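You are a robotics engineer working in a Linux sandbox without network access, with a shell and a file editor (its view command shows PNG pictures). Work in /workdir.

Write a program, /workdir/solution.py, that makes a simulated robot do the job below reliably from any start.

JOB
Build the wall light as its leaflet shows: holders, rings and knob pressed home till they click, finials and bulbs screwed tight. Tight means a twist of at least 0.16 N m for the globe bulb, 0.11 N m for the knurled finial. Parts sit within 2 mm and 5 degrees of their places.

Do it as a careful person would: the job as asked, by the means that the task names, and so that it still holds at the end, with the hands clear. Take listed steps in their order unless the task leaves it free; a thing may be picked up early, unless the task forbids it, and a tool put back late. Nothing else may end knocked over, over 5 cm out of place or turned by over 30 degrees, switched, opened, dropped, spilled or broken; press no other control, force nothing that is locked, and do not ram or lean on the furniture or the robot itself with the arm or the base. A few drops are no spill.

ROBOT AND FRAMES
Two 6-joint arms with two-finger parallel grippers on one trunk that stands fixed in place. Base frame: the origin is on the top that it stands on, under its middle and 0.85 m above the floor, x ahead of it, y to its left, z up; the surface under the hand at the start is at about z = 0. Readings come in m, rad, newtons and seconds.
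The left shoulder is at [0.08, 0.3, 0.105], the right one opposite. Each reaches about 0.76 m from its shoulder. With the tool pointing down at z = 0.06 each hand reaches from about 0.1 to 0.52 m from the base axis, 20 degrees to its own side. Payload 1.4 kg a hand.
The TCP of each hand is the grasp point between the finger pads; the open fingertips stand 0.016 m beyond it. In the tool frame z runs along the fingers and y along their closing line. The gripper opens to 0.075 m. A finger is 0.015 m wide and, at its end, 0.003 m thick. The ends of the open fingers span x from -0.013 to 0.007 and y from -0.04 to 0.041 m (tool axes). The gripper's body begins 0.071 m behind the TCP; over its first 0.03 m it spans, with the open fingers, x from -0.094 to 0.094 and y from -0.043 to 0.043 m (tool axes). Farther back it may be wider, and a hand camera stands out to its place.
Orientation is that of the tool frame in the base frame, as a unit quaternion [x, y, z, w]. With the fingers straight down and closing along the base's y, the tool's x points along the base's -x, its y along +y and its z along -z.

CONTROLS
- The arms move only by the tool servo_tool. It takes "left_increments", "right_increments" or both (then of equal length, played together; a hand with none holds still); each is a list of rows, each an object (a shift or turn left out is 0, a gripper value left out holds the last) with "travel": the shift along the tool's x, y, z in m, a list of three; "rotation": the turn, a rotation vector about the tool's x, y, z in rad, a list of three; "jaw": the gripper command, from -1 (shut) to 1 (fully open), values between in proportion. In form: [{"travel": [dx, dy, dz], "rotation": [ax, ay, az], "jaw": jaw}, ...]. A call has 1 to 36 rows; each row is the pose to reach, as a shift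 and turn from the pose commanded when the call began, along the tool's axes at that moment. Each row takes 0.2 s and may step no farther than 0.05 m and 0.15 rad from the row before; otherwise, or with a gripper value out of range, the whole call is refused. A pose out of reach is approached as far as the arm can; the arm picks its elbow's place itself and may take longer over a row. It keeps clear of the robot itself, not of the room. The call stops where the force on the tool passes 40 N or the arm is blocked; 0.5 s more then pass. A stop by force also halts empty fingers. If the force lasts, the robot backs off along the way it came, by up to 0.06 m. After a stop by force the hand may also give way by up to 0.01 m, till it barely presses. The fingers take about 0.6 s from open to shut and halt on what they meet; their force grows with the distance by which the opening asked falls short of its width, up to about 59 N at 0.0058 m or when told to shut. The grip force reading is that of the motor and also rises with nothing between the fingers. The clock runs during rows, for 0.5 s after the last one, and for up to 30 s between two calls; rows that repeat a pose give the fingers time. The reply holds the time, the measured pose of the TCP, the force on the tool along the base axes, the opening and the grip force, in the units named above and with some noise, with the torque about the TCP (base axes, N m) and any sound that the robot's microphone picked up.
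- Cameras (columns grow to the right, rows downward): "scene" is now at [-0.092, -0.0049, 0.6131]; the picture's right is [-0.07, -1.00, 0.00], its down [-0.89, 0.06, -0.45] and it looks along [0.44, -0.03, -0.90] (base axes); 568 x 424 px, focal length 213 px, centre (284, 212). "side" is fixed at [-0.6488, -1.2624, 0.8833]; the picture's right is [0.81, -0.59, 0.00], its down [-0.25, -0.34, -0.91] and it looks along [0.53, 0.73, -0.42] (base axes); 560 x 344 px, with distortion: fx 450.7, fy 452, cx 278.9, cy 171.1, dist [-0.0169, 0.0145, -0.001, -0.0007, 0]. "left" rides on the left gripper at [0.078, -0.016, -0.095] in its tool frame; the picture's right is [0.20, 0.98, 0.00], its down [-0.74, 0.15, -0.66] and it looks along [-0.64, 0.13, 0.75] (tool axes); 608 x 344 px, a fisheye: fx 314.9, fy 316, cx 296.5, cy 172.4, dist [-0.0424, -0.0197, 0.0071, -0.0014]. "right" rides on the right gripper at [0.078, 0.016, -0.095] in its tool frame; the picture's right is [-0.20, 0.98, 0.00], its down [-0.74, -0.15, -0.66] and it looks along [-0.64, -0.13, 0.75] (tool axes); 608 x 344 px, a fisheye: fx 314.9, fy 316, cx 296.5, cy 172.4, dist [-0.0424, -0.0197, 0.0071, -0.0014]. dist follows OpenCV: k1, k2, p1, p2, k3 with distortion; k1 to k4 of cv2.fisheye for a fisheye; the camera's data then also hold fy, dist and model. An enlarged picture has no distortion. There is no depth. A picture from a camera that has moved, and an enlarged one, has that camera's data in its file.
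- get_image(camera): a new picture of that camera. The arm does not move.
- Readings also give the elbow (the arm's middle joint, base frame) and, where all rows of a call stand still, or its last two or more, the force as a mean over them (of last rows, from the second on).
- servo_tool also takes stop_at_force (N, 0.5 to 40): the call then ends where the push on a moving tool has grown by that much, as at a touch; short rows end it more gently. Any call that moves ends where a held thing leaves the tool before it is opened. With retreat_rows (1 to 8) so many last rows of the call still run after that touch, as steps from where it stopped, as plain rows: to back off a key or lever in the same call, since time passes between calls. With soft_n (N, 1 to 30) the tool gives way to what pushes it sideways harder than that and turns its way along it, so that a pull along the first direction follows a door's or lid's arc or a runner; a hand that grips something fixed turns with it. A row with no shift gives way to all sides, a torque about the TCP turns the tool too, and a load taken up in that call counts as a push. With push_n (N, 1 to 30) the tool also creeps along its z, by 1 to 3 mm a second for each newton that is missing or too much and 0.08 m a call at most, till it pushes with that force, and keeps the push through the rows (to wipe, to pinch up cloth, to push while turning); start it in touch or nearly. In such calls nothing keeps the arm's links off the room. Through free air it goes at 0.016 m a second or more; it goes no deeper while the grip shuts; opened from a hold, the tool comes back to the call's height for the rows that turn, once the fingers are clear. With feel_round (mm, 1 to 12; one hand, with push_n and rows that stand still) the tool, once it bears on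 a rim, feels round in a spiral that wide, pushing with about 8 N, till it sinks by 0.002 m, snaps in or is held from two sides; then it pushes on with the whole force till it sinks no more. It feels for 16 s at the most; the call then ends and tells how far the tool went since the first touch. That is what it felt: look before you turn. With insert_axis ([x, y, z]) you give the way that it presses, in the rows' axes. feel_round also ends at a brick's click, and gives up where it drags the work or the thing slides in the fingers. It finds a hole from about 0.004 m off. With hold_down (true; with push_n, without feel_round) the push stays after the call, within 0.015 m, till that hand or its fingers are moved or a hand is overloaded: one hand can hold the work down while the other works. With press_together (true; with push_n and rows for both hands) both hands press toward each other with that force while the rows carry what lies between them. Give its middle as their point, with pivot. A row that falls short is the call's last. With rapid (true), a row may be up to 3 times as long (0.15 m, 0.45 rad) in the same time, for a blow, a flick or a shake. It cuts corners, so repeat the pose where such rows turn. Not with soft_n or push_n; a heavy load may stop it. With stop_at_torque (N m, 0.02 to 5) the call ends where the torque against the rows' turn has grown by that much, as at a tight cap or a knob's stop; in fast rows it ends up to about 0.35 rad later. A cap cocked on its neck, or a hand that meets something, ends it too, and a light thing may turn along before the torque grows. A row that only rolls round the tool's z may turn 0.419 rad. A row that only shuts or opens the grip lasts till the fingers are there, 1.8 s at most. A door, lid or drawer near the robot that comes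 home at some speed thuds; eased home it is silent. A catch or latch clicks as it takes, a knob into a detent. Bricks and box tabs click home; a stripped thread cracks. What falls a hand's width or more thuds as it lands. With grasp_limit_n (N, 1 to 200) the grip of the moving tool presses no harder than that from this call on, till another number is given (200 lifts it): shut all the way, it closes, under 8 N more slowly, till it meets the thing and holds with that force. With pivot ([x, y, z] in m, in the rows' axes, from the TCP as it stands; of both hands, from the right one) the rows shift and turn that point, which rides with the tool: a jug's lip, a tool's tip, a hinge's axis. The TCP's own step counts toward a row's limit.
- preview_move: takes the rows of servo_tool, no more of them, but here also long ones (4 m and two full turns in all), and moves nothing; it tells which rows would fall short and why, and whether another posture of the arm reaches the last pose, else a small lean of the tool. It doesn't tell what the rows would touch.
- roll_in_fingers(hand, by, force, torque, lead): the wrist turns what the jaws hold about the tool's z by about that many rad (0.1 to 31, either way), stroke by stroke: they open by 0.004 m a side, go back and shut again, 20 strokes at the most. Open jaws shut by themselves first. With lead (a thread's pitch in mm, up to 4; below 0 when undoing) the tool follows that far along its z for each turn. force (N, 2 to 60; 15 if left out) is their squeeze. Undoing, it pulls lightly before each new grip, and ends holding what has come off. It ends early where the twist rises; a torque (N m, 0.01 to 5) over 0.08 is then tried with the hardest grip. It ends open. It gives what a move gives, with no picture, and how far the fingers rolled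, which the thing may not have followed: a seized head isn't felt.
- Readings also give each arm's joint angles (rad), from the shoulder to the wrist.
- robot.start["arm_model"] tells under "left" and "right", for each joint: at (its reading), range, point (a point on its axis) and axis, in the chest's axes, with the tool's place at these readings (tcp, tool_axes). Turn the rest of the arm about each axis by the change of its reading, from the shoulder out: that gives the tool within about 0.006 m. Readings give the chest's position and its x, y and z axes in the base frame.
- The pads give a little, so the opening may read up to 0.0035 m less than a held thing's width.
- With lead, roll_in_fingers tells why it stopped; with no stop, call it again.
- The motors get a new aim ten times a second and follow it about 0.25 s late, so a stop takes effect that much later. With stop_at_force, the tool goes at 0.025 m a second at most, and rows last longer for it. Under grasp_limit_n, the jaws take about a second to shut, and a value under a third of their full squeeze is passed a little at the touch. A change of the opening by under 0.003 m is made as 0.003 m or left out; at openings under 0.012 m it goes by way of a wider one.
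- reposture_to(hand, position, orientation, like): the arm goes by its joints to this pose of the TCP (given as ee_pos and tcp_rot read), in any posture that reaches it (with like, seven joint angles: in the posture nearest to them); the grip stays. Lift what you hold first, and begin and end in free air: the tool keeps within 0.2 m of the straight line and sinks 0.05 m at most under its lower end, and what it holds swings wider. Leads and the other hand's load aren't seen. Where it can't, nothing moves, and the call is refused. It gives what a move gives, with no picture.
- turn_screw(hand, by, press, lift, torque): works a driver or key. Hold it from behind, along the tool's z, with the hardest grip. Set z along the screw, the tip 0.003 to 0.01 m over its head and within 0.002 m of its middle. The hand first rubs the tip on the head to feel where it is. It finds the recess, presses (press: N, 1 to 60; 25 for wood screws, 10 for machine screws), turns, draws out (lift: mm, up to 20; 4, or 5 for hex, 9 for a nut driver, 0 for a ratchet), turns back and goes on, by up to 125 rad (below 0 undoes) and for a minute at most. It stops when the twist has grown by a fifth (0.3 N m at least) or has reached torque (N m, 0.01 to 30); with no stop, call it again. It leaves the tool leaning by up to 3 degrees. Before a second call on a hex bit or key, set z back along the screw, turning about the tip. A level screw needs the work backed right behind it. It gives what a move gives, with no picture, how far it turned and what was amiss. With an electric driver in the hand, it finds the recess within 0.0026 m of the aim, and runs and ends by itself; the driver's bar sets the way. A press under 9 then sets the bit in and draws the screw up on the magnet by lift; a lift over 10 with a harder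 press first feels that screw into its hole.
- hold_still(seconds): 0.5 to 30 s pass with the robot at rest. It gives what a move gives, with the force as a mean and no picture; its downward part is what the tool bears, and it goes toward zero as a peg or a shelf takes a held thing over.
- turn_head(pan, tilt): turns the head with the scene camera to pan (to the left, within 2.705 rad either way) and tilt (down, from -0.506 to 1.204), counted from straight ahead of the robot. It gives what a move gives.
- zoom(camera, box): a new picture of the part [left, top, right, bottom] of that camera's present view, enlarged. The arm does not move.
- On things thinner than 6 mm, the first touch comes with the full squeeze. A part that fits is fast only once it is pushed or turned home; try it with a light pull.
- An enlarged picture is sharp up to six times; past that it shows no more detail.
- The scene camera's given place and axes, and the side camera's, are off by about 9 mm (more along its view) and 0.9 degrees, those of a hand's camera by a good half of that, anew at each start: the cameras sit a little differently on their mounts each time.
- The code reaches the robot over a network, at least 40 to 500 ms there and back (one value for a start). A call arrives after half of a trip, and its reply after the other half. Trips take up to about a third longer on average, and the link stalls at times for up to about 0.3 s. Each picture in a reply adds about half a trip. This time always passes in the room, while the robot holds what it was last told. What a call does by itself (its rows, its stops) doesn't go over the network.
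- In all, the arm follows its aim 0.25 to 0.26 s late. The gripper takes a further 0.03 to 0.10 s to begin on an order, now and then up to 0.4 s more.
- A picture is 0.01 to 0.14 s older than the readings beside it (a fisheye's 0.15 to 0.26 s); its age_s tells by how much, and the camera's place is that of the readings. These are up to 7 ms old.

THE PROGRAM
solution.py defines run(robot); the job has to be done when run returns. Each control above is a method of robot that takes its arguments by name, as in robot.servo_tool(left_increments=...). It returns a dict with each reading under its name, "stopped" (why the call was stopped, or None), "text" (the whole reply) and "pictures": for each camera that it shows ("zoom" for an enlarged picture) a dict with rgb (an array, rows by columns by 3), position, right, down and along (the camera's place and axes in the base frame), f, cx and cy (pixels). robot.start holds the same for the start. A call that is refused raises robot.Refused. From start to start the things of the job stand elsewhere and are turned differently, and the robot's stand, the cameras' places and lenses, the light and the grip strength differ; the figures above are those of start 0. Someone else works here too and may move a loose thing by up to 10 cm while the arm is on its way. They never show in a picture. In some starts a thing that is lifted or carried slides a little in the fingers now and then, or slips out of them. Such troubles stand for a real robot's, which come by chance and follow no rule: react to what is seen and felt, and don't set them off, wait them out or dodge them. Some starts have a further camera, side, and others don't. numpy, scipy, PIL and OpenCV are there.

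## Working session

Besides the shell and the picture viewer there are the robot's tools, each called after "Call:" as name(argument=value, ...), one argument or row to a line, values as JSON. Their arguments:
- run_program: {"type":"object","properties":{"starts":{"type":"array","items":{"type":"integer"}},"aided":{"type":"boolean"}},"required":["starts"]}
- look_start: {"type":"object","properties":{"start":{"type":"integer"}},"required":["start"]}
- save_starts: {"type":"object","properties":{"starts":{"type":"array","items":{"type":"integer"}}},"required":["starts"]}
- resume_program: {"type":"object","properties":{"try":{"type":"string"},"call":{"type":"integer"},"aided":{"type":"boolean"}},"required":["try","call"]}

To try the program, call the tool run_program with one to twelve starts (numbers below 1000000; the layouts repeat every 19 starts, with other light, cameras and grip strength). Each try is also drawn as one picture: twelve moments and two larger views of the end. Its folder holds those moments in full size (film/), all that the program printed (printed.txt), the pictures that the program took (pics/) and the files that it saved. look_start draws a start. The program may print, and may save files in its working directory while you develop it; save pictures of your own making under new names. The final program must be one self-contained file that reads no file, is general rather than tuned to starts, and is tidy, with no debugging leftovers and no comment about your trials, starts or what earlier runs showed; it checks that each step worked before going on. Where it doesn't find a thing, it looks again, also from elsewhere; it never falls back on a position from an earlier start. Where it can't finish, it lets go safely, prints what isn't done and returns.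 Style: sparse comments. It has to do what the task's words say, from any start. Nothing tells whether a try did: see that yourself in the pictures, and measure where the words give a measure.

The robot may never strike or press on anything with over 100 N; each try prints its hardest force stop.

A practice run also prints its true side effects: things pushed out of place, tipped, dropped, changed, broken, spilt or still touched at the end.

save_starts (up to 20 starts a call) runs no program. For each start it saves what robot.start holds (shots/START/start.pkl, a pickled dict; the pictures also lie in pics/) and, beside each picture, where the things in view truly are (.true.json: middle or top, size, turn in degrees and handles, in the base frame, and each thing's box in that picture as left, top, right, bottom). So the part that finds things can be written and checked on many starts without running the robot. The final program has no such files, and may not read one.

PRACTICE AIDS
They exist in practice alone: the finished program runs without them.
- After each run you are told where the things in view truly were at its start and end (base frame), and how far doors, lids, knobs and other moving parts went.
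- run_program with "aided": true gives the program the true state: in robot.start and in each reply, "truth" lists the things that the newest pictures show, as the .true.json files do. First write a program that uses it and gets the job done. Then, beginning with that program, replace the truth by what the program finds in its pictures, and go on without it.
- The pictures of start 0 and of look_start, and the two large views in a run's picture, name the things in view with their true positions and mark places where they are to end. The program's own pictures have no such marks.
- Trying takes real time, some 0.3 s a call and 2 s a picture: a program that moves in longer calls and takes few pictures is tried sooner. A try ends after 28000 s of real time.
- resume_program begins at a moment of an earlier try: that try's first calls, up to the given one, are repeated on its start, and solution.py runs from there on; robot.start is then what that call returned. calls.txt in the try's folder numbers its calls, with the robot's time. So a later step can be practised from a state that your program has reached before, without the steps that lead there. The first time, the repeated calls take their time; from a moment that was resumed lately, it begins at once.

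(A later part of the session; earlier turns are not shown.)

```bash
cd /workdir && cat src/a_geom.py src/b_vision.py src/c_parts.py
```

```text
"""Builds the three-lamp wall light of the leaflet with a two-armed robot."""
import collections
import contextlib
import copy
import functools
import itertools
import math
import cv2
import numpy as np
from scipy.spatial.transform import Rotation

EX, EY, EZ = np.eye(3)
RAD = math.pi / 180


# ---------------------------------------------------------------- geometry

def vec(*v):
    return np.array(v, float)


def norm(v):
    return math.sqrt(float(np.dot(v, v)))


def unit(v):
    return np.asarray(v, float) / (norm(v) + 1e-12)


def cross(a, b):
    return np.array([a[1] * b[2] - a[2] * b[1], a[2] * b[0] - a[0] * b[2], a[0] * b[1] - a[1] * b[0]])


def rot(v):
    return cv2.Rodrigues(np.asarray(v, float))[0]


def rotvec(R):
    return Rotation.from_matrix(R[:3, :3]).as_rotvec()


def pose(R=None, p=None):
    T = np.eye(4)
    if R is not None:
        T[:3, :3] = R
    if p is not None:
        T[:3, 3] = p
    return T


def shift(x=0.0, y=0.0, z=0.0):
    return pose(p=(x, y, z))


def spin(angle):
    return pose(rot(EZ * angle))


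def inv(T):
    return pose(T[:3, :3].T, -T[:3, :3].T @ T[:3, 3])


def apply(T, points):
    return np.asarray(points) @ T[:3, :3].T + T[:3, 3]


def twist(v):
    return pose(rot(v[3:]), v[:3])


def untwist(T):
    return np.r_[T[:3, 3], rotvec(T)]


def rot_of(A, B):
    """The turn from A to B, in A's axes."""
    return cv2.Rodrigues(A[:3, :3].T @ B[:3, :3])[0].ravel()


def adjoint(T):
    """Takes a twist in the frame T to the frame that T is given in."""
    R = T[:3, :3]
    return np.block([[R, np.cross(T[:3, 3], R.T).T], [np.zeros((3, 3)), R]])


def between(a, b):
    """The shortest rotation that takes direction a to direction b."""
    axis = cross(a, b)
    return rot(unit(axis) * math.atan2(norm(axis), np.dot(a, b)))


def angle_of(a, b):
    return math.atan2(norm(cross(a, b)), np.dot(a, b))


def wrap(angle, period=2 * math.pi):
    return (angle + period / 2) % period - period / 2


def heading(angle):
    return vec(math.cos(angle), math.sin(angle), 0)


def along_axis(axis, p):
    """A frame at p whose z is the given axis."""
    axis = unit(axis)
    x = unit(cross(EY if abs(axis[1]) < 0.9 else EX, axis))
    return pose(np.c_[x, cross(axis, x), axis], p)


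def blend(A, B, s):
    return pose(A[:3, :3] @ rot(s * rotvec(A[:3, :3].T @ B[:3, :3])), A[:3, 3] + s * (B[:3, 3] - A[:3, 3]))


# -------------------------------------------------------------- kinematics

class Chain:
    """One arm: waist, three pitch joints, a sideways wrist joint and the roll."""
    UPPER, FORE, FORE_RISE, WRIST, TOOL, CRANK, OFFSET = 0.264, 0.245, 0.06, 0.074, 0.1663, 0.044, 0.02

    def __init__(self, model, chest):
        used = [0, 1, 3, 4, 5, 6]
        self.base = vec(*model['point'][0][:2], model['point'][1][2]) + chest
        self.side = -model['axis'][0][2]
        self.low, self.high = np.array(model['range'])[used].T
        self.used = used

    def frames(self, q):
        """Shoulder, elbow, the two wrist points and the tool's pose."""
        out, lateral = heading(-self.side * q[0]), heading(math.pi / 2 - self.side * q[0])
        link = lambda a: out * math.sin(a) + EZ * math.cos(a)
        shoulder = self.base + out * self.OFFSET
        elbow = shoulder + self.UPPER * link(q[1])
        wrist = elbow + self.FORE * link(q[1] + q[2]) + self.FORE_RISE * link(q[1] + q[2] - math.pi / 2)
        pitch = q[1] + q[2] + q[3]
        centre = wrist + self.WRIST * link(pitch)
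        swing, roll = self.side * (q[4] - math.pi / 2), -self.side * q[5]
        z = link(pitch) * math.cos(swing) + lateral * math.sin(swing)
        x0 = link(pitch + math.pi / 2)
        x = x0 * math.cos(roll) + cross(z, x0) * math.sin(roll)
        return shoulder, elbow, wrist, centre, pose(np.c_[x, cross(z, x), z], centre + self.TOOL * z + self.CRANK * x)

    def fk(self, q):
        return self.frames(q)[4]

    def ik(self, T):
        x, z = T[:3, 0], T[:3, 2]
        w = T[:3, 3] - self.TOOL * z - self.CRANK * x - self.base
        azimuth = math.atan2(w[1], w[0])
        out, lateral = heading(azimuth), heading(azimuth + math.pi / 2)
        swing = math.asin(max(-1, min(1, z @ lateral)))
        pitch = math.atan2(z @ out, z[2]) % (2 * math.pi)
        r = math.hypot(w[0], w[1]) - self.OFFSET - self.WRIST * math.sin(pitch)
        h = w[2] - self.WRIST * math.cos(pitch)
        fore, reach = math.hypot(self.FORE, self.FORE_RISE), math.hypot(r, h)
        c = (reach ** 2 - self.UPPER ** 2 - fore ** 2) / (2 * self.UPPER * fore)
        if abs(c) > 1:
            return None
        bend = math.acos(c)
        q1 = math.atan2(r, h) - math.atan2(fore * math.sin(bend), self.UPPER + fore * c)
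        q2 = bend + math.atan2(self.FORE_RISE, self.FORE)
        x0 = out * math.cos(pitch) - EZ * math.sin(pitch)
        roll = math.atan2(x @ cross(z, x0), x @ x0)
        return vec(-self.side * azimuth, q1, q2, pitch - q1 - q2, self.side * swing + math.pi / 2, -self.side * roll)

    def axes(self, q):
        """A point on each joint's axis, the axes, and the tool's pose."""
        shoulder, elbow, wrist, centre, T = self.frames(q)
        lateral = heading(math.pi / 2 - self.side * q[0])
        axes = [-self.side * EZ, lateral, lateral, lateral, self.side * cross(centre - wrist, lateral) / self.WRIST,
                -self.side * T[:3, 2]]
        return np.array([self.base, shoulder, elbow, wrist, centre, centre]), np.array(axes), T

    def jacobian(self, q):
        """Shift of the TCP and turn of the tool, in the base's axes, for each joint."""
        points, axes, T = self.axes(q)
        return np.c_[np.cross(axes, T[:3, 3] - points), axes].T

    def weight(self, q):
        """Roughly the torque of gravity on each joint."""
        a, b, pitch = q[1], q[1] + q[2], q[1] + q[2] + q[3]
        swing, roll, up, out = self.side * (q[4] - math.pi / 2), -self.side * q[5], math.cos(pitch), math.sin(pitch)
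        upper, fore, wrist = self.UPPER * math.sin(a), self.FORE * math.sin(b) - self.FORE_RISE * math.cos(b), self.WRIST * out
        hand = 0.8 * (self.TOOL - 0.11)
        fourth = hand * out * math.cos(swing) + 1.175 * wrist
        third = fourth + 2.05 * fore
        return 9.8 * vec(0, third + 3.15 * upper, third, fourth, self.side * hand * up * math.sin(swing), 0)

    def margin(self, q):
        return -1.0 if q is None else min((q - self.low).min(), (self.high - q).min())


def tool_pose(p, yaw, lean=0.0):
    """Fingers down, the camera looking along yaw; lean tips the fingers that way."""
    return pose(rot(EZ * yaw) @ rot(EY * (math.pi - lean)), p)


# ------------------------------------------------------------------ vision

GREY, BLUE, GREEN, RED = vec(.33, .34, .33), vec(0, 0, 1), vec(0, 1, 0), vec(1, 0, 0)
WARM, ORANGE, ANY = vec(.6, .4, -1), vec(1, -.4, -.6), vec(0, 0, 0)
WOOD = vec(205, 166, 108)
AROUND = np.array([unit(v) for v in itertools.product((-1, 0, 1), repeat=3) if any(v)])


def camera_pose(picture):
    u, _, v = np.linalg.svd(np.c_[picture['right'], picture['down'], picture['along']])
    return pose(u @ v, picture['position'])


class View:
    """A pinhole picture; T is the best guess of the camera's pose."""

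    def __init__(self, picture):
        self.rgb = picture['rgb']
        self.f, self.centre = picture['f'], vec(picture['cx'] - 0.5, picture['cy'] - 0.5)
        self.T = self.told = camera_pose(picture)
        self.size = vec(self.rgb.shape[1], self.rgb.shape[0])
        self.blocked = np.zeros(self.rgb.shape[:2], np.uint8)
        self.layers, self.cov, self.wood = {}, np.zeros((6, 6)), WOOD

    def reduced(self, k):
        small = copy.copy(self)
        small.size, small.f, small.centre, small.layers = self.size // k, self.f / k, (self.centre + 0.5) / k - 0.5, {}
        w, h = small.size.astype(int)
        small.rgb = cv2.resize(self.rgb[:h * k, :w * k], (w, h), interpolation=cv2.INTER_AREA)
        small.blocked = self.blocked[k // 2::k, k // 2::k][:h, :w].copy()
        return small

    def wood_colour(self):
        """The colour of the bench top as this camera shows it."""
        uv = self.project([(x, y, 0) for x in np.arange(0.02, 0.44, 0.008) for y in np.arange(-0.5, 0.7, 0.008)])
        colours = sample(self.rgb, uv[self.usable(uv)][None])[0].astype(float)
        t = np.log(colours + 8)
        colours = colours[(t[:, 1] - t[:, 2] > 0.25) & (t[:, 0] - t[:, 1] > 0.06) & (t[:, 1] > 4.5)]
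        return np.median(colours[colours[:, 1] >= np.median(colours[:, 1])], 0) if len(colours) > 100 else None

    def tint(self, name):
        """Which pixels have this colour, judged against the wood."""
        if name not in self.layers:
            rgb = cv2.GaussianBlur(self.rgb.astype(np.float32), (0, 0), 0.9) * (WOOD / self.wood).astype(np.float32)
            t = np.log(rgb + 8) - np.log(WOOD + 8).astype(np.float32)
            red, yellow, light = t[..., 0] - t[..., 1], t[..., 1] - t[..., 2], t[..., 1]
            shade = np.minimum(light, 0)
            redder, yellower = red + 0.3 * shade, yellow + 0.4 * shade
            green = (red < -0.29) & (yellow > -0.37) & (yellow < 0.1) & (light > -1.3)
            brass = ((yellower > 0.17) & (redder < 0.16 + 0.3 * yellower)) | ((yellow > 0.12) & (red < -0.08)) | (yellow > 0.5)
            self.layers.update(
                green=green, white=(yellow < -0.18) & (red > -0.29) & (light > -0.4),
                black=((light < -1.05) & (red < 0.16)) | ((light < -0.3) & (yellow < -0.27) & (red > -0.29)),
                shiny=brass | (cv2.GaussianBlur(self.rgb[..., 1], (3, 3), 0) > 243),
                amber=(redder > 0.07) & (yellower > 0.03) & (light > -0.9),
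                wood=(abs(redder + 0.02) < 0.11) & (yellower < 0.17) & (yellower > -0.2) & (light > -0.9))
        return self.layers[name]

    def doubt(self, T, spread):
        """The twists by which a thing at T may seem off: its own spread and the camera's."""
        A = adjoint(inv(T))
        return np.linalg.cholesky(A @ self.cov @ A.T + spread @ spread.T + 1e-12 * np.eye(6))

    def tone(self, blur=0.8):
        if blur not in self.layers:
            self.layers[blur] = cv2.GaussianBlur(np.log(self.rgb.astype(np.float32) + 25), (0, 0), blur)
        return self.layers[blur]

    def response(self, cue, slack):
        """For 16 directions: is there an edge of this cue within slack pixels? At half size."""
        key = tuple(cue), slack
        if key not in self.layers:
            gx, gy = (cv2.Sobel(self.tone(), cv2.CV_32F, *d, scale=0.25) for d in ((1, 0), (0, 1)))
            if cue.any():
                gx, gy = gx @ cue.astype(np.float32), gy @ cue.astype(np.float32)
            else:
                k = (gx * gx + gy * gy).argmax(2)[..., None]
                gx, gy = np.take_along_axis(gx, k, 2)[..., 0], np.take_along_axis(gy, k, 2)[..., 0]
            size, way = cv2.cartToPolar(gx, gy)
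            size = np.clip((size - 0.04) / 0.16, 0, 1) * (self.blocked == 0)
            disc = cv2.getStructuringElement(cv2.MORPH_ELLIPSE, (2 * slack + 1,) * 2)
            maps = []
            for k in range(16):
                agree = np.cos(way - np.float32(k * math.pi / 8))
                m = (255 * size * np.clip(((agree if cue.any() else abs(agree)) - 0.85) / 0.1, 0, 1)).astype(np.uint8)
                maps.append(cv2.blur(cv2.dilate(m, disc), (slack | 1,) * 2)[::2, ::2])
            self.layers[key] = np.array(maps)
        return self.layers[key]

    def pixels(self, points):
        points = np.asarray(points)
        return self.f * points[..., :2] / np.maximum(points[..., 2:], 1e-4) + self.centre

    def project(self, points):
        return self.pixels(apply(inv(self.T), points))

    def rays(self, uv):
        xy = (np.asarray(uv, float) - self.centre) / self.f
        return np.concatenate([xy, np.ones(xy.shape[:-1] + (1,))], -1)

    def on_level(self, uv, z):
        d = self.rays(uv) @ self.T[:3, :3].T
        return self.T[:3, 3] + d * ((z - self.T[2, 3]) / d[..., 2:])

    def block(self, points, radius=0.0):
        """Masks the hull of balls round these points."""
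        p = (apply(inv(self.T), points)[:, None] + radius * AROUND).reshape(-1, 3)
        p = p[p[:, 2] > 0.01]
        if len(p):
            cv2.fillConvexPoly(self.blocked, cv2.convexHull(self.pixels(p).clip(-9000, 9000).astype(np.int32)), 1)

    def without(self, shape, T):
        """A copy in which the edges of a known shape are masked."""
        other = copy.copy(self)
        other.blocked, other.layers = self.blocked.copy(), {}
        trace, px = Trace(self, shape, inv(self.T) @ T), self.f / norm(T[:3, 3] - self.T[:3, 3])
        for uv, along in zip(trace.uv, trace.normal[:, ::-1] * (1, -1) * 0.0016 * px):
            cv2.line(other.blocked, *(tuple((uv + s * along).round().astype(int)) for s in (-1, 1)), 1, round(0.002 * px))
        return other

    def usable(self, uv, border=3):
        ok = ((uv >= border) & (uv < self.size - 1 - border)).all(-1)
        ij = np.where(ok[..., None], uv, 0).astype(int)
        return ok & (self.blocked[ij[..., 1], ij[..., 0]] == 0)


def sample(image, uv):
    uv = np.asarray(uv, np.float32)
    return cv2.remap(image, uv[..., 0], uv[..., 1], cv2.INTER_LINEAR, borderMode=cv2.BORDER_REPLICATE)


class Shape:
    """Edges to look for and the solids that may hide them. An edge's cue is the colour mix that rises inwards."""

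    def __init__(self):
        self.fixed, self.turned, self.solids = [], [], []

    def edge(self, points, tangents, inward, cue, front=0.0, back=0.0):
        """It is seen where the normal front faces the eye or the normal back does, but not both."""
        self.fixed.append((points, *(np.broadcast_to(v, points.shape) for v in (tangents, inward, cue, front, back))))
        return self

    def line(self, a, b, inward, cue, step=0.002, front=0.0, back=0.0):
        a, b = vec(*a), vec(*b)
        n = max(2, int(norm(b - a) / step))
        return self.edge(a + np.outer((np.arange(n) + 0.5) / n, b - a), unit(b - a), inward, cue, front, back)

    def oblong(self, half_x, half_y, z, cue, y=0.0, trim=0.002, between=None):
        """With between, it is a silhouette: the crease of two faces whose normals rise by these angles."""
        for out, along, a, b, step in ((EY, EX, half_y, half_x, 0.003), (EX, EY, half_x, half_y, 0.0015)):
            for s in (-1, 1):
                middle, half = vec(0, y, z) + s * a * out, (b - trim) * along
                faces = [s * out * math.cos(e) + EZ * math.sin(e) for e in between or ()]
                self.line(middle - half, middle + half, -unit(sum(faces)) if faces else -s * out, cue, step, *faces)
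        return self

    def circle(self, r, z, cue, at=(0, 0), n=48, side=0, face=0, faces=None):
        """With side it counts only on the near (1) or far half, with face only when seen from above (1) or below."""
        a = np.linspace(0, 2 * math.pi, n, endpoint=False)
        out = np.c_[np.cos(a), np.sin(a), 0 * a]
< truncated lines 358-620 >
... (0, 1) for k in (-1, 1)]


class Kind:
    """A round part: z runs up its axis from its foot and drums (r, low, high) bound it. It is taken at the height
    grip, where it is width wide, with the fingertips one of the depths beyond that."""

    def __init__(self, name, count, tint, shape, drums, grip, width, depths, bore=0.0, lies=(), squeeze=30):
        self.name, self.count, self.tint, self.squeeze, self.lies = name, count, tint, squeeze, lies
        self.shape = self.outside = shape
        self.drums, self.depths, (self.grip, self.width, self.bore) = mm(*drums), mm(*depths), mm(grip, width, bore)
        self.radius, self.height = self.drums[:, 0].max(), self.drums[:, 2].max()
        self.middle = self.grip if name in ('bulb', 'finial') else self.height / 2
        around = np.array([heading(a) for a in np.arange(16) * math.pi / 8])
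        self.rim = np.concatenate([r * around + EZ * z for r, low, high in self.drums for z in (low, high)])
        self.flesh = ((self.radius + self.bore) / 2 * around + EZ * self.height * 0.7 if bore else
                      np.concatenate([0.4 * r * around[::4] + EZ * (low + s * (high - low))
                                      for r, low, high in self.drums for s in (0.3, 0.7) if r > 0.5 * self.radius]))

    def resting(self, xy, floor, tilt=0.0, yaw=0.0):
        """Its pose on a floor, with its middle over xy."""
        T = along_axis(heading(yaw) * math.sin(tilt) + EZ * math.cos(tilt), (*xy, 0)) @ shift(z=-self.middle)
        return shift(z=floor - apply(T, self.rim)[:, 2].min()) @ T

    def centre(self, T):
        return apply(T, EZ * self.middle)

    def spread(self, T, side, up, turn, tilt):
        """Twists for a shift, a turn about the vertical and a tilt, all about its middle."""
        return adjoint(inv(T) @ pose(p=self.centre(T))) * vec(side, side, up, tilt, tilt, turn)


def bulb_shape():
    a = np.linspace(-1.03, math.pi / 2, 12)
    s = Shape().outline(mm((7.9, 17), (12.3, 29.4)), BLUE).outline(np.c_[0.024 * np.cos(a), 0.05 + 0.024 * np.sin(a)], BLUE)
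    s.circle(0.0079, 0.017, ANY, n=30, side=1).outline(mm((0, 1), (7.7, 1), (7.7, 17)), ANY, step=0.0028)
    return s.ball(0.0238, 0.05).tube(0, 0.0079, 0.001, 0.03)


def plate_shape():
    s = Shape().oblong(0.12, 0.028, 0.016, ANY).block(mm(-120, -28, 0), mm(120, 28, 16))
    for x in (-0.08, 0, 0.08):
        s.circle(0.0131, 0.016, ANY, (x, 0), 60)
    return s.circle(0.0032, 0.016, ANY, (-0.04, 0), 16).circle(0.0032, 0.016, ANY, (0.04, 0), 16)


HOLDER = Kind('holder', 3, 'white', Shape().outline(mm((0, 0), (10.8, 0), (12.5, 1.7), (12.5, 50.6), (0, 50.6)), BLUE)
              .circle(0.0088, 0.0497, -BLUE, n=36, face=1).tube(0, 0.0125, 0.0017, 0.0497),
              [(12.5, 0, 50.6)], 38, 25, (10, 7, 4), lies=(90,))
FINIAL = Kind('finial', 2, 'shiny', Shape().outline(mm((0, 0), (6.9, 0), (6.9, 10), (4.9, 10), (4.9, 19.2), (8.85, 19.6),
                                                       (8.85, 30), (6.7, 32), (0, 32)), WARM, step=0.0008)
              .circle(0.00885, 0.03, ANY, n=40, side=1).tube(0, 0.0069, 0, 0.01).tube(0, 0.0049, 0, 0.032)
              .tube(0, 0.0088, 0.02, 0.03), [(7, 0, 10), (5, 10, 19), (9, 19, 32)], 25, 17.7, (6, 4, 2.5), lies=(84,))
ROSETTE = Kind('rosette', 3, 'shiny', Shape().outline(mm((0, 0), (21.95, 0), (21.95, 8.7), (19.1, 11.9), (0, 11.9)), WARM)
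               .circle(0.02195, 0.0087, ANY, n=80, side=1).circle(0.0131, 0.0119, ANY, n=60, face=1)
               .tube(0.0131, 0.02195, 0, 0.0087), [(22, 0, 12)], 5.5, 44, (3.5, 2, 0.5), bore=13.1)
SHADE = Kind('shade', 3, 'amber', Shape().outline(mm((0, 0), (25, 0), (29, 13.2), (0, 13.2)), ORANGE)
             .circle(0.0132, 0, -ORANGE, n=60, side=-1).circle(0.0132, 0.002, -ORANGE, n=60, side=1),
             [(26.2, 0, 5), (27.7, 5, 10), (29, 10, 14)], 12, 58, (8, 6, 4), bore=13.2, squeeze=14)
RING = Kind('ring', 3, 'black', Shape().outline(mm((0, 0), (16.85, 0), (16.85, 15.8), (0, 15.8)), -GREY)
            .circle(0.0128, 0.0158, ANY, n=60, face=1).circle(0.01685, 0.0158, ANY, n=70, side=1)
            .tube(0.0128, 0.01685, 0, 0.0158), [(17, 0, 16)], 11, 33.7, (4.5, 3, 1.5), bore=12.8)
BULB = Kind('bulb', 3, 'white', bulb_shape(), [(8, 0, 17), (11, 17, 28), (18, 29, 66), (22.5, 41.5, 58.5), (24, 49, 51),
                                               (9, 60, 73)], 50, 48, (13, 9, 6), lies=(71, 90), squeeze=18)
KNOB = Kind('knob', 1, 'black', Shape().outline(mm((0, 0), (10.9, 0), (10.9, 16.7), (9.8, 18), (0, 18)), -GREY, step=0.0008)
            .circle(0.0109, 0.0167, ANY, n=50, side=1).tube(0, 0.0108, 0, 0.0167), [(11, 0, 18)], 11, 21.8, (6, 4, 2),
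            lies=(90,))
PLATE = Kind('plate', 1, None, plate_shape(), [(28, 0, 16)], 10, 56, (6, 4), squeeze=35)
CUP = Shape().circle(0.0118, 0.0153, GREY, n=60, side=1).circle(0.0089, 0.0153, -GREY, n=50).tube(0.0089, 0.0118, 0, 0.0153)
SHADE.outside = Shape().outline(mm((25, 0), (29, 13.2), (0, 13.2)), ORANGE).tube(0.0132, 0.025, 0, 0.002).tube(0.025, 0.026, 0, 0.012)
PLATE.rim = mm(*[(x, y, z) for x in range(-120, 121, 15) for y in (-28, 28) for z in (0, 16)])
ROUND_KINDS = SHADE, BULB, RING, ROSETTE, HOLDER, FINIAL, KNOB
BOARD = board_shape()
# tilts in degrees, and into how many directions each is tried
TUMBLES = (0, 1), (22, 6), (45, 10), (68, 14), (90, 16), (112, 14), (135, 10), (158, 6), (180, 1)
# half sizes and posts (x, y, radius, height) of the tray with the pegs and the tray with the cups
TRAYS = [(mm(125, 135), mm((29, -40, 2, 9), (29, 40, 2, 9))), (mm(125, 125), mm(*[(79, y, 12, 16) for y in (-84, 0, 84)]))]


def share(view, tint, points):
    uv = view.project(points)
    ij = uv[view.usable(uv)].round().astype(int)
    return view.tint(tint)[ij[:, 1], ij[:, 0]].mean() if len(ij) else 0.0


def silhouette(view, kind, T):
    return cv2.convexHull(view.project(apply(T, kind.rim)).clip(-4000, 4000).astype(np.int32))


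def colour_score(view, kind, T):
    """Is the part's colour there, and does it end where the part does?"""
    if not kind.tint:
        return 1.0
    centre = kind.centre(T)
    sight = unit(centre - view.T[:3, 3])
    flat = apply(T, kind.rim) - centre
    flat -= np.outer(flat @ sight, sight)
    ways = apply(along_axis(sight, 0), [heading(a) for a in np.arange(24) * math.pi / 12])
    halo = centre + ways * ((ways @ flat.T).max(1) + 0.004)[:, None]
    inside, outside = share(view, kind.tint, apply(T, kind.flesh)), share(view, kind.tint, halo)
    return min(1, 0.2 + 1.3 * inside) * min(1, 1.25 - outside)


def slide(view, shape, T, reach):
    """The best edge score of a shape near T, and the picture shift that gives it."""
    trace = Trace(view, shape, inv(view.T) @ T, clip=False)
    pick = np.linspace(0, len(trace.uv) - 1, 70).astype(int)
    ways = np.round(np.arctan2(trace.normal[pick, 1], trace.normal[pick, 0]) / (math.pi / 8)).astype(int) % 16
    n = int(reach / 2) + 1
    total = np.zeros((2 * n + 1, 2 * n + 1), np.int32)
    for (u, v), way, cue in zip(((trace.uv[pick] + 1) / 2).astype(int) - n, ways, trace.cues[pick]):
        patch = view.response(cue, 2)[way, max(v, 0):max(0, v + 2 * n + 1), max(u, 0):max(0, u + 2 * n + 1)]
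        total[max(-v, 0):max(-v, 0) + patch.shape[0], max(-u, 0):max(-u, 0) + patch.shape[1]] += patch
    v, u = np.unravel_index(cv2.blur(total, (2, 2)).argmax(), total.shape)
    return total[v, u] / (255 * len(pick)), 2 * vec(u - n - 0.5, v - n - 0.5)


def mouth_end(view, T):
    """1 where a holder's dark mouth is at the top of T, -1 where it is at the foot, 0 where no end is in sight."""
    for end, z in ((1, HOLDER.height - 0.001), (-1, 0.001)):
        face = view.project(apply(T, [EZ * z + r * heading(a) for r in (0.003, 0.006, 0.0095) for a in range(19)]))
        sight = view.T[:3, 3] - apply(T, EZ * z)
        facing = end * T[:3, 2] @ unit(sight)
        if facing > 0.24 and facing * view.f / norm(sight) > 450 and view.usable(face).mean() > 0.7:
            tones = sample(view.tone(), face[view.usable(face)][None])[0].mean(1)
            return end if np.subtract(*np.percentile(tones, (85, 15))) > 0.3 else -end
    return 0


def rest_fit(view, kind, T, side=0.002, tries=300, among=None):
    """The fit of a part that rests near T, with a score that also counts its colour.
    With among, the shapes and poses of what it has fallen on, it may be askew and at another height."""
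    lying = abs(T[2, 2]) < 0.9
    tilt = 0.15 if among else (0.15 if kind is BULB else 0.06) if lying else 0.05 if kind is BULB else 0.004
    turn = 0.15 if lying or among else 0.03 if kind is PLATE else 1e-4
    cover = [(shape, inv(view.T) @ S) for shape, S in among or [(CUP, T)] * (kind is BULB and not lying)]
    fit = find(view, kind.shape, T, kind.spread(T, side, side if among else 0.0015, turn, tilt), cover, tries, best=2)
    end = mouth_end(view, fit.T) if fit and kind is HOLDER else 1
    if end < 0 or (fit and kind is RING and fit.T[2, 2] < 0):
        T = fit.T @ shift(z=kind.height) @ pose(rot(EX * math.pi))
        fit = find(view, kind.shape, T, kind.spread(T, 0.001, 0.0015, turn / 5, tilt / 2), cover, 0)
    if fit:
        fit.kind, fit.sure, fit.askew = kind, end != 0, bool(among)
        fit.score = fit.quality * colour_score(view, kind, fit.T) * (0.88 if kind is KNOB and fit.T[2, 2] < 0.9 else 1)
        for shape, S in among or ():
            body = apply(inv(S) @ fit.T, 0.8 * kind.rim + 0.2 * kind.middle * EZ)
            fit.score *= max(0, 1 - 2 * (shape.hides(body, body + 1e-4) | (body[:, 2] < -0.003)).mean())
    return fit


def spot(view, kind, floor, allowed, taken, most=8, among=None):
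    """Fits of the parts of a kind in a view; floor(xy) is the height they rest on, allowed(xy) where they may be."""
    px = view.f / norm(view.on_level(view.size / 2, 0.01) - view.T[:3, 3])
    k = max(1, int(px / 1250))
    small = view.layers.setdefault(k, view.reduced(k))
    grid = np.stack(np.meshgrid(*(np.arange(0, n, 4) for n in small.size)), -1)
    region = allowed(small.on_level(grid, min(kind.radius, kind.middle))[..., :2]) & (small.rays(grid) @ small.T[2, :3] < 0)
    region = cv2.resize(region.astype(np.uint8), small.blocked.shape[::-1], interpolation=cv2.INTER_NEAREST)
    mask = (small.tint(kind.tint) * region * (small.blocked == 0)).astype(np.float32)
    for other, T in taken:
        cv2.fillConvexPoly(mask, silhouette(small, other, T), 0)
        cv2.polylines(mask, [silhouette(small, other, T)], True, 0, 5)
    size = px / k * max(kind.radius, 0.4 * kind.height if kind is not BULB else 0)
    turns = 8 if kind is KNOB else 16
    postures = [(t * RAD, n * 2 * math.pi / turns, 0) for t in kind.lies for n in range(turns)]
    if among:
        postures = [(t * RAD, n * 2 * math.pi / turns, up) for t, turns in TUMBLES for n in range(turns) for up in (0, 0.02)]

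    def placed(uv, tilt, yaw, up):
        height, level = kind.centre(kind.resting((0, 0), 0, tilt, yaw))[2], 0.003
        for _ in range(2):
            level = floor(small.on_level(uv, height + level)[:2]) + up
        return kind.resting(small.on_level(uv, height + level)[:2], level, tilt, yaw)

    found = []
    for _ in range(most):
        density = cv2.blur(cv2.blur(mask, (int(1.6 * size) | 1,) * 2), (int(size) | 1,) * 2)
        _, peak, _, uv = cv2.minMaxLoc(density)
        if peak < 0.12:
            break
        trials = [(*slide(small, kind.shape, placed(uv, *p), 0.7 * size + 4), p) for p in [(0, 0, 0)] + postures]
        trials = [t for t in trials[:1] + sorted(trials[1:], key=lambda t: -t[0])[:8 if among else 3] if t[0] > 0.3]
        fits = [rest_fit(small, kind, placed(uv + move, *p), *(0.006, 1000, among) * bool(among)) for _, move, p in trials]
        fits = [f for f in fits if f and f.score > 0.35 and allowed(kind.centre(f.T)[:2])]
        fits = [rest_fit(view, kind, f.T, 0.003 if among else 0.001, 0, among) if k > 1 else f for f in fits]
        fit = max(filter(None, fits), key=lambda f: f.score, default=None)
        cv2.circle(mask, uv, int(0.9 * size), 0, -1)
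        if fit and fit.score > 0.35:
            cv2.fillConvexPoly(mask, silhouette(small, kind, fit.T), 0)
            cv2.polylines(mask, [silhouette(small, kind, fit.T)], True, 0, 5)
            found.append(fit)
    return found


def plan_match(view, channels, z, patches, yaws, best=3, near=None):
    """Poses at which a pattern of (channel, worth, x, y, half x, half y) patches best matches the bench seen from above."""
    cell = 0.004
    xs, ys = np.arange(-0.05, 0.62, cell), np.arange(-0.8, 0.95, cell)
    cells = np.stack(np.meshgrid(xs, ys, [z], indexing='ij'), -1)[:, :, 0]
    uv = view.project(cells)
    maps = [np.where(view.usable(uv), sample(c.astype(np.float32), uv), np.float32(0.4)) for c in channels]
    offsets = np.stack(np.meshgrid(*[np.arange(-42, 43) * cell] * 2, indexing='ij'), -1)
    inside = (cells[..., 0] > 0.12) & (cells[..., 0] < 0.46) & (near(cells[..., :2]) if near else True)
    found = []
    for yaw in yaws:
        local, kernels = offsets @ rot(EZ * yaw)[:2, :2], np.zeros((len(maps), 85, 85), np.float32)
        for channel, worth, x, y, half_x, half_y in patches:
            patch = (abs(local - (x, y)) <= (half_x, half_y)).all(-1)
            kernels[channel] += worth * patch / patch.sum()
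        _, value, _, (j, i) = cv2.minMaxLoc(sum(cv2.filter2D(m, -1, k) for m, k in zip(maps, kernels)), np.uint8(inside))
        found.append((value, shift(xs[i], ys[j]) @ spin(yaw)))
    return [T for _, T in sorted(found, key=lambda f: -f[0])[:best]]


def board_guesses(view):
    bare = view.tint('wood') | view.tint('green')
    channels = bare, view.tint('white'), ~(bare | view.tint('white') | view.tint('black'))
    patches = [(0, -1, 0, 0, 0.133, 0.048), (1, 1, 0, 0.013, 0.115, 0.022), (2, 1, 0, -0.033, 0.13, 0.014),
               (2, 0.25, 0.126, 0, 0.007, 0.046), (2, 0.25, -0.126, 0, 0.007, 0.046),
               (0, 0.3, 0, -0.068, 0.13, 0.01), (0, 0.3, 0, 0.068, 0.13, 0.01)]
    return plan_match(view, channels, 0.026, patches, np.arange(0, 360, 6) * RAD, 6)


def tray_guess(view, half, near):
    a, b = half
    patches = [(0, 1, 0, 0, a, b), (1, -1, 0, 0, a, b)] + [
        (c, w, *p) for c, w in ((0, -0.2), (1, 0.1)) for s in (-1, 1)
        for p in ((s * (a + 0.012), 0, 0.01, b), (0, s * (b + 0.012), a, 0.01))]
    return plan_match(view, (view.tint('green'), view.tint('wood')), 0.006, patches, np.arange(-24, 25, 3) * RAD, 1, near)[0]


def tray_shape(half):
    return Shape().oblong(*half, 0.007, vec(-1.6, 1.3, 0), trim=0.005)


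def plate_guesses(view, near):
    channels = ~(view.tint('wood') | view.tint('green')) | view.tint('white'), view.tint('black') | view.tint('green')
    patches = [(0, 1, 0, 0, 0.118, 0.026), (0, -0.3, 0, 0.046, 0.12, 0.008), (0, -0.3, 0, -0.046, 0.12, 0.008),
               (1, -1, 0, 0, 0.118, 0.026)] + [(1, 0.4, x, 0, 0.009, 0.009) for x in (-0.08, 0, 0.08)]
    return plan_match(view, channels, 0.02, patches, np.arange(0, 180, 5) * RAD, 3, near)
```

```bash
cd /workdir && sed -n 150,373p src/b_vision.py
```

```text
    def oblong(self, half_x, half_y, z, cue, y=0.0, trim=0.002, between=None):
        """With between, it is a silhouette: the crease of two faces whose normals rise by these angles."""
        for out, along, a, b, step in ((EY, EX, half_y, half_x, 0.003), (EX, EY, half_x, half_y, 0.0015)):
            for s in (-1, 1):
                middle, half = vec(0, y, z) + s * a * out, (b - trim) * along
                faces = [s * out * math.cos(e) + EZ * math.sin(e) for e in between or ()]
                self.line(middle - half, middle + half, -unit(sum(faces)) if faces else -s * out, cue, step, *faces)
        return self

    def circle(self, r, z, cue, at=(0, 0), n=48, side=0, face=0, faces=None):
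        """With side it counts only on the near (1) or far half, with face only when seen from above (1) or below."""
        a = np.linspace(0, 2 * math.pi, n, endpoint=False)
        out = np.c_[np.cos(a), np.sin(a), 0 * a]
        normals = [nr * out + nz * EZ for nr, nz in faces or [(side, face)]]
        return self.edge(vec(*at, z) + r * out, np.c_[-out[:, 1], out[:, 0], 0 * a], -sum(normals) if faces else -out,
                         cue, *normals)

    def outline(self, profile, cue, at=(0, 0), step=0.0014):
        """The silhouette of a round body with the given (radius, height) profile, from the bottom up."""
        profile = np.array(profile, float)
        normals = [unit((dz, -dr)) for dr, dz in np.diff(profile, axis=0)]
        for (r, z), a, b in zip(profile[1:-1], normals, normals[1:]):
            if a[0] * b[1] - a[1] * b[0] > 0:
                self.circle(r, z, cue, at, max(12, int(2 * math.pi * r / step)), faces=(a, b))
        self.turned.append((profile, cue, vec(*at, 0), step))
        return self

    def block(self, low, high):
        self.solids.append(('block', vec(*low), vec(*high)))
        return self

    def tube(self, inner, outer, low, high, at=(0, 0)):
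        self.solids.append(('tube', vec(*at), inner, outer, low, high))
        return self

    def ball(self, r, z, at=(0, 0)):
        self.solids.append(('ball', vec(*at, z), r))
        return self

    def add(self, other, x=0.0, y=0.0, z=0.0, edges=True):
        d = vec(x, y, z)
        if edges:
            self.fixed += [(g[0] + d,) + g[1:] for g in other.fixed]
            self.turned += [(profile + (0, z), c, at + (x, y, 0), step) for profile, c, at, step in other.turned]
        for s in other.solids:
            self.solids.append((s[0], s[1] + d, s[2] + d) if s[0] == 'block' else (s[0], s[1] + d, s[2])
                               if s[0] == 'ball' else (s[0], s[1] + d[:2], s[2], s[3], s[4] + z, s[5] + z))
        return self

    def hides(self, points, eye):
        rays = eye - points
        length = np.linalg.norm(rays, axis=1)
        rays = rays / length[:, None] + 1e-9
        hidden = np.zeros(len(points), bool)
        slack = 0.0003

        def slab(low, high, axis):
            a, b = (low + slack - points[:, axis]) / rays[:, axis], (high - slack - points[:, axis]) / rays[:, axis]
            return np.minimum(a, b), np.maximum(a, b)

        def within(centre, r):
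            o, d = points[:, :len(centre)] - centre, rays[:, :len(centre)]
            a, b = (d * d).sum(1), (o * d).sum(1)
            disc = b * b - a * ((o * o).sum(1) - r * r)
            root = np.sqrt(np.maximum(disc, 0))
            return np.where(disc > 0, (-b - root) / a, 9), np.where(disc > 0, (-b + root) / a, -9)

        for s in self.solids:
            if s[0] == 'block':
                spans = [slab(s[1][k], s[2][k], k) for k in range(3)]
            elif s[0] == 'ball':
                spans = [within(s[1], s[2] - slack)]
            else:
                spans = [slab(s[4], s[5], 2), within(s[1], s[3] - slack)]
            first = np.max([a for a, _ in spans] + [0 * length], 0)
            last = np.min([b for _, b in spans] + [length], 0)
            hit = last > first
            if s[0] == 'tube' and s[2] > 0:
                a, b = within(s[1], s[2] + slack)
                hit &= (first < a) | (last > b)
            hidden |= hit
        return hidden

    def edges(self, eye):
        """Points, tangents, inward directions and cues of the edges seen from eye."""
        groups = list(self.fixed)
        for profile, cue, at, step in self.turned:
            e = eye - at
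            far, bearing = math.hypot(e[0], e[1]) + 1e-9, math.atan2(e[1], e[0])
            for (r0, z0), (r1, z1) in zip(profile[:-1], profile[1:]):
                span = math.hypot(r1 - r0, z1 - z0)
                nr, nz = (z1 - z0) / span, (r0 - r1) / span
                c = (nr * r0 - nz * (e[2] - z0)) / (nr * far + 1e-12)
                if abs(c) >= 0.995:
                    continue
                n = max(1, round(span / step))
                s = (np.arange(n)[:, None] + 0.5) / n
                for a in (bearing + math.acos(c), bearing - math.acos(c)):
                    out = heading(a)
                    groups.append((at + out * (r0 + s * (r1 - r0)) + EZ * (z0 + s * (z1 - z0)),
                                   np.tile(unit(out * (r1 - r0) + EZ * (z1 - z0)), (n, 1)),
                                   np.tile(-out * nr - EZ * nz, (n, 1)), np.tile(cue, (n, 1)), *np.zeros((2, n, 3))))
        points, tangents, inward, cues, front, back = (np.concatenate(g) for g in zip(*groups))
        seen = np.flatnonzero((((eye - points) * front).sum(1) >= 0) != (((eye - points) * back).sum(1) > 0))
        seen = seen[~self.hides(points[seen], eye)]
        return points[seen], tangents[seen], inward[seen], cues[seen]


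class Trace:
    """The visible edges of a shape in a picture; C is the shape's pose in the camera's frame."""

    def __init__(self, view, shape, C, cover=None, clip=True):
        eye = inv(C)[:3, 3]
        points, tangents, inward, cues = shape.edges(eye)
        inside = apply(C, points)
        uv = view.pixels(inside)
        keep = inside[:, 2] > 0.02
        if clip:
            keep &= view.usable(uv)
        for other, D in cover or ():
            keep &= ~other.hides(apply(inv(D), inside), inv(D)[:3, 3])
        t = view.pixels(apply(C, points + 1e-4 * tangents)) - uv
        normal = np.c_[-t[:, 1], t[:, 0]] / (np.linalg.norm(t, axis=1)[:, None] + 1e-12)
        normal *= np.where(((view.pixels(apply(C, points + 1e-4 * inward)) - uv) * normal).sum(1) < 0, -1, 1)[:, None]
        self.view, self.total = view, len(points)
        self.points, self.uv, self.normal, self.cues = points[keep], uv[keep], normal[keep], cues[keep]

    def search(self, reach):
        """Offsets along the normals to the likeliest edges, and their contrast."""
        steps = np.arange(-math.ceil(reach) - 2, math.ceil(reach) + 3, 1.0)
        along = np.c_[self.normal[:, 1], -self.normal[:, 0]]
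        grid = self.uv[:, None] + steps[None, :, None] * self.normal[:, None]
        tone = self.view.tone()
        rows = sum(sample(tone, grid + k * along[:, None]) for k in (-1.2, 0, 1.2)) / 3
        rise = rows[:, 2:] - rows[:, :-2]
        free = ~self.cues.any(1)
        g = np.where(free[:, None], 0.6 * np.linalg.norm(rise, axis=2), np.einsum('nsc,nc->ns', rise, self.cues))
        g = g * self.view.usable(grid[:, 1:-1], 0)
        peak = (g[:, 1:-1] >= g[:, :-2]) & (g[:, 1:-1] > g[:, 2:])
        score = np.sqrt(np.clip(g[:, 1:-1], 0, 0.4)) * peak * np.exp(-0.5 * (steps[2:-2] / reach) ** 2)
        k, i = score.argmax(1), np.arange(len(g))
        a, b, c = g[i, k], g[i, k + 1], g[i, k + 2]
        offset = steps[k + 2] + np.clip(0.5 * (a - c) / np.minimum(a - 2 * b + c, -1e-6), -1, 1)
        return offset, np.where(score[i, k] > 0, b, 0)

    def slopes(self, C):
        """How the edges move along their normals as the shape shifts and turns in its own frame."""
        p = apply(C, self.points)
        n = self.view.f / p[:, 2:] * np.c_[self.normal, -(self.normal * p[:, :2]).sum(1) / p[:, 2]] @ C[:3, :3]
        return np.c_[n, np.cross(self.points, n)]


def seek(view, shape, C, spread, cover=None, tries=3000, best=4):
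    """The likeliest poses near C; spread's columns are the twists by which C may be off."""
    trace = Trace(view, shape, C, cover, clip=False)
    if len(trace.points) < 8:
        return []
    rng = np.random.default_rng(len(trace.points))
    pick = rng.permutation(len(trace.points))[:260]
    points, cues = trace.points[pick].astype(np.float32), trace.cues[pick]
    ways = np.round(np.arctan2(trace.normal[pick, 1], trace.normal[pick, 0]) / (math.pi / 8)).astype(int) % 16
    kinds, kind = np.unique(cues, axis=0, return_inverse=True)
    moves = np.sqrt(np.median(((trace.slopes(C) @ spread) ** 2).sum(1)))

    def score(twists, slack):
        R = (C[:3, :3] @ Rotation.from_rotvec(twists[:, 3:]).as_matrix()).astype(np.float32)
        uv = view.pixels(points @ R.transpose(0, 2, 1) + apply(C, twists[:, :3]).astype(np.float32)[:, None])
        seen = view.usable(uv)
        ij = (np.where(seen[..., None], uv + 1, 0) / 2).astype(int)
        maps = np.array([view.response(c, slack) for c in kinds])
        hits = maps[kind.ravel(), ways, ij[..., 1], ij[..., 0]] / 255
        return np.where(seen, hits, 0.25).mean(1)

    z = rng.normal(size=(tries, spread.shape[1]))
    z[0] = 0
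    scale = 1.0
    for count in (40, 20, 10, best):
        slack = min((2, 4, 8), key=lambda s: abs(s - 0.3 * moves * scale))
        value = score(z @ spread.T, slack) - 0.003 * (z * z).sum(1)
        kept = []
        for i in np.argsort(-value)[:600]:
            if not kept or ((z[kept] - z[i]) ** 2).sum(1).min() > 0.1:
                kept.append(i)
                if len(kept) == count:
                    break
        leaders = z[kept]
        scale *= 0.42
        z = np.r_[leaders, np.repeat(leaders, tries // (2 * len(kept)), 0)]
        z[len(kept):] += scale * rng.normal(size=z[len(kept):].shape)
    return [C @ twist(spread @ v) for v in leaders]


class Fit:
    """A shape's pose C in the camera's frame, drawn to the picture's edges but held near a guess."""

    def __init__(self, view, shape, C, guess, spread, cover=None, reaches=(7, 5, 3, 2, 2)):
        self.view, self.C, self.quality, self.count, self.info = view, C, 0.0, 0, np.zeros((6, 6))
        stiffness = np.linalg.inv(spread @ spread.T + 1e-13 * np.eye(6))
        grain = max(1.0, 0.00025 * view.f / norm(C[:3, 3]))
        for reach in np.multiply(reaches, grain):
            trace = Trace(view, shape, self.C, cover)
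            if len(trace.points) < 12:
                self.quality = 0.0
                return
            offset, contrast = trace.search(reach)
            J, away, step = trace.slopes(self.C), untwist(inv(guess) @ self.C), np.zeros(6)
            sure = np.clip((contrast - 0.03) / 0.1, 0, 1) * 2 / reach
            for _ in range(4):
                weight = sure / (1 + ((offset - J @ step) / (0.3 * reach)) ** 2) ** 2
                self.info = J.T @ (J * weight[:, None])
                step = np.linalg.solve(self.info + stiffness, J.T @ (weight * offset) - stiffness @ away)
            self.C = self.C @ twist(step)
            good = (abs(offset - J @ step) < 1.2 * grain) & (contrast > 0.05)
            self.quality, self.count = good.sum() / max(len(good), 0.35 * trace.total), int(good.sum())
        self.T = view.T @ self.C


def find(view, shape, T, spread, cover=None, tries=3000, best=4):
    """The best fit of a shape thought to be at T, or None."""
    C, spread = inv(view.T) @ T, view.doubt(T, spread)
    starts = seek(view, shape, C, spread, cover, tries, best) if tries else []
    fits = [Fit(view, shape, D, C, spread, cover) for D in starts + [C]]
    fit = max(fits, key=lambda f: f.quality)
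    return fit if fit.quality > 0 else None
```

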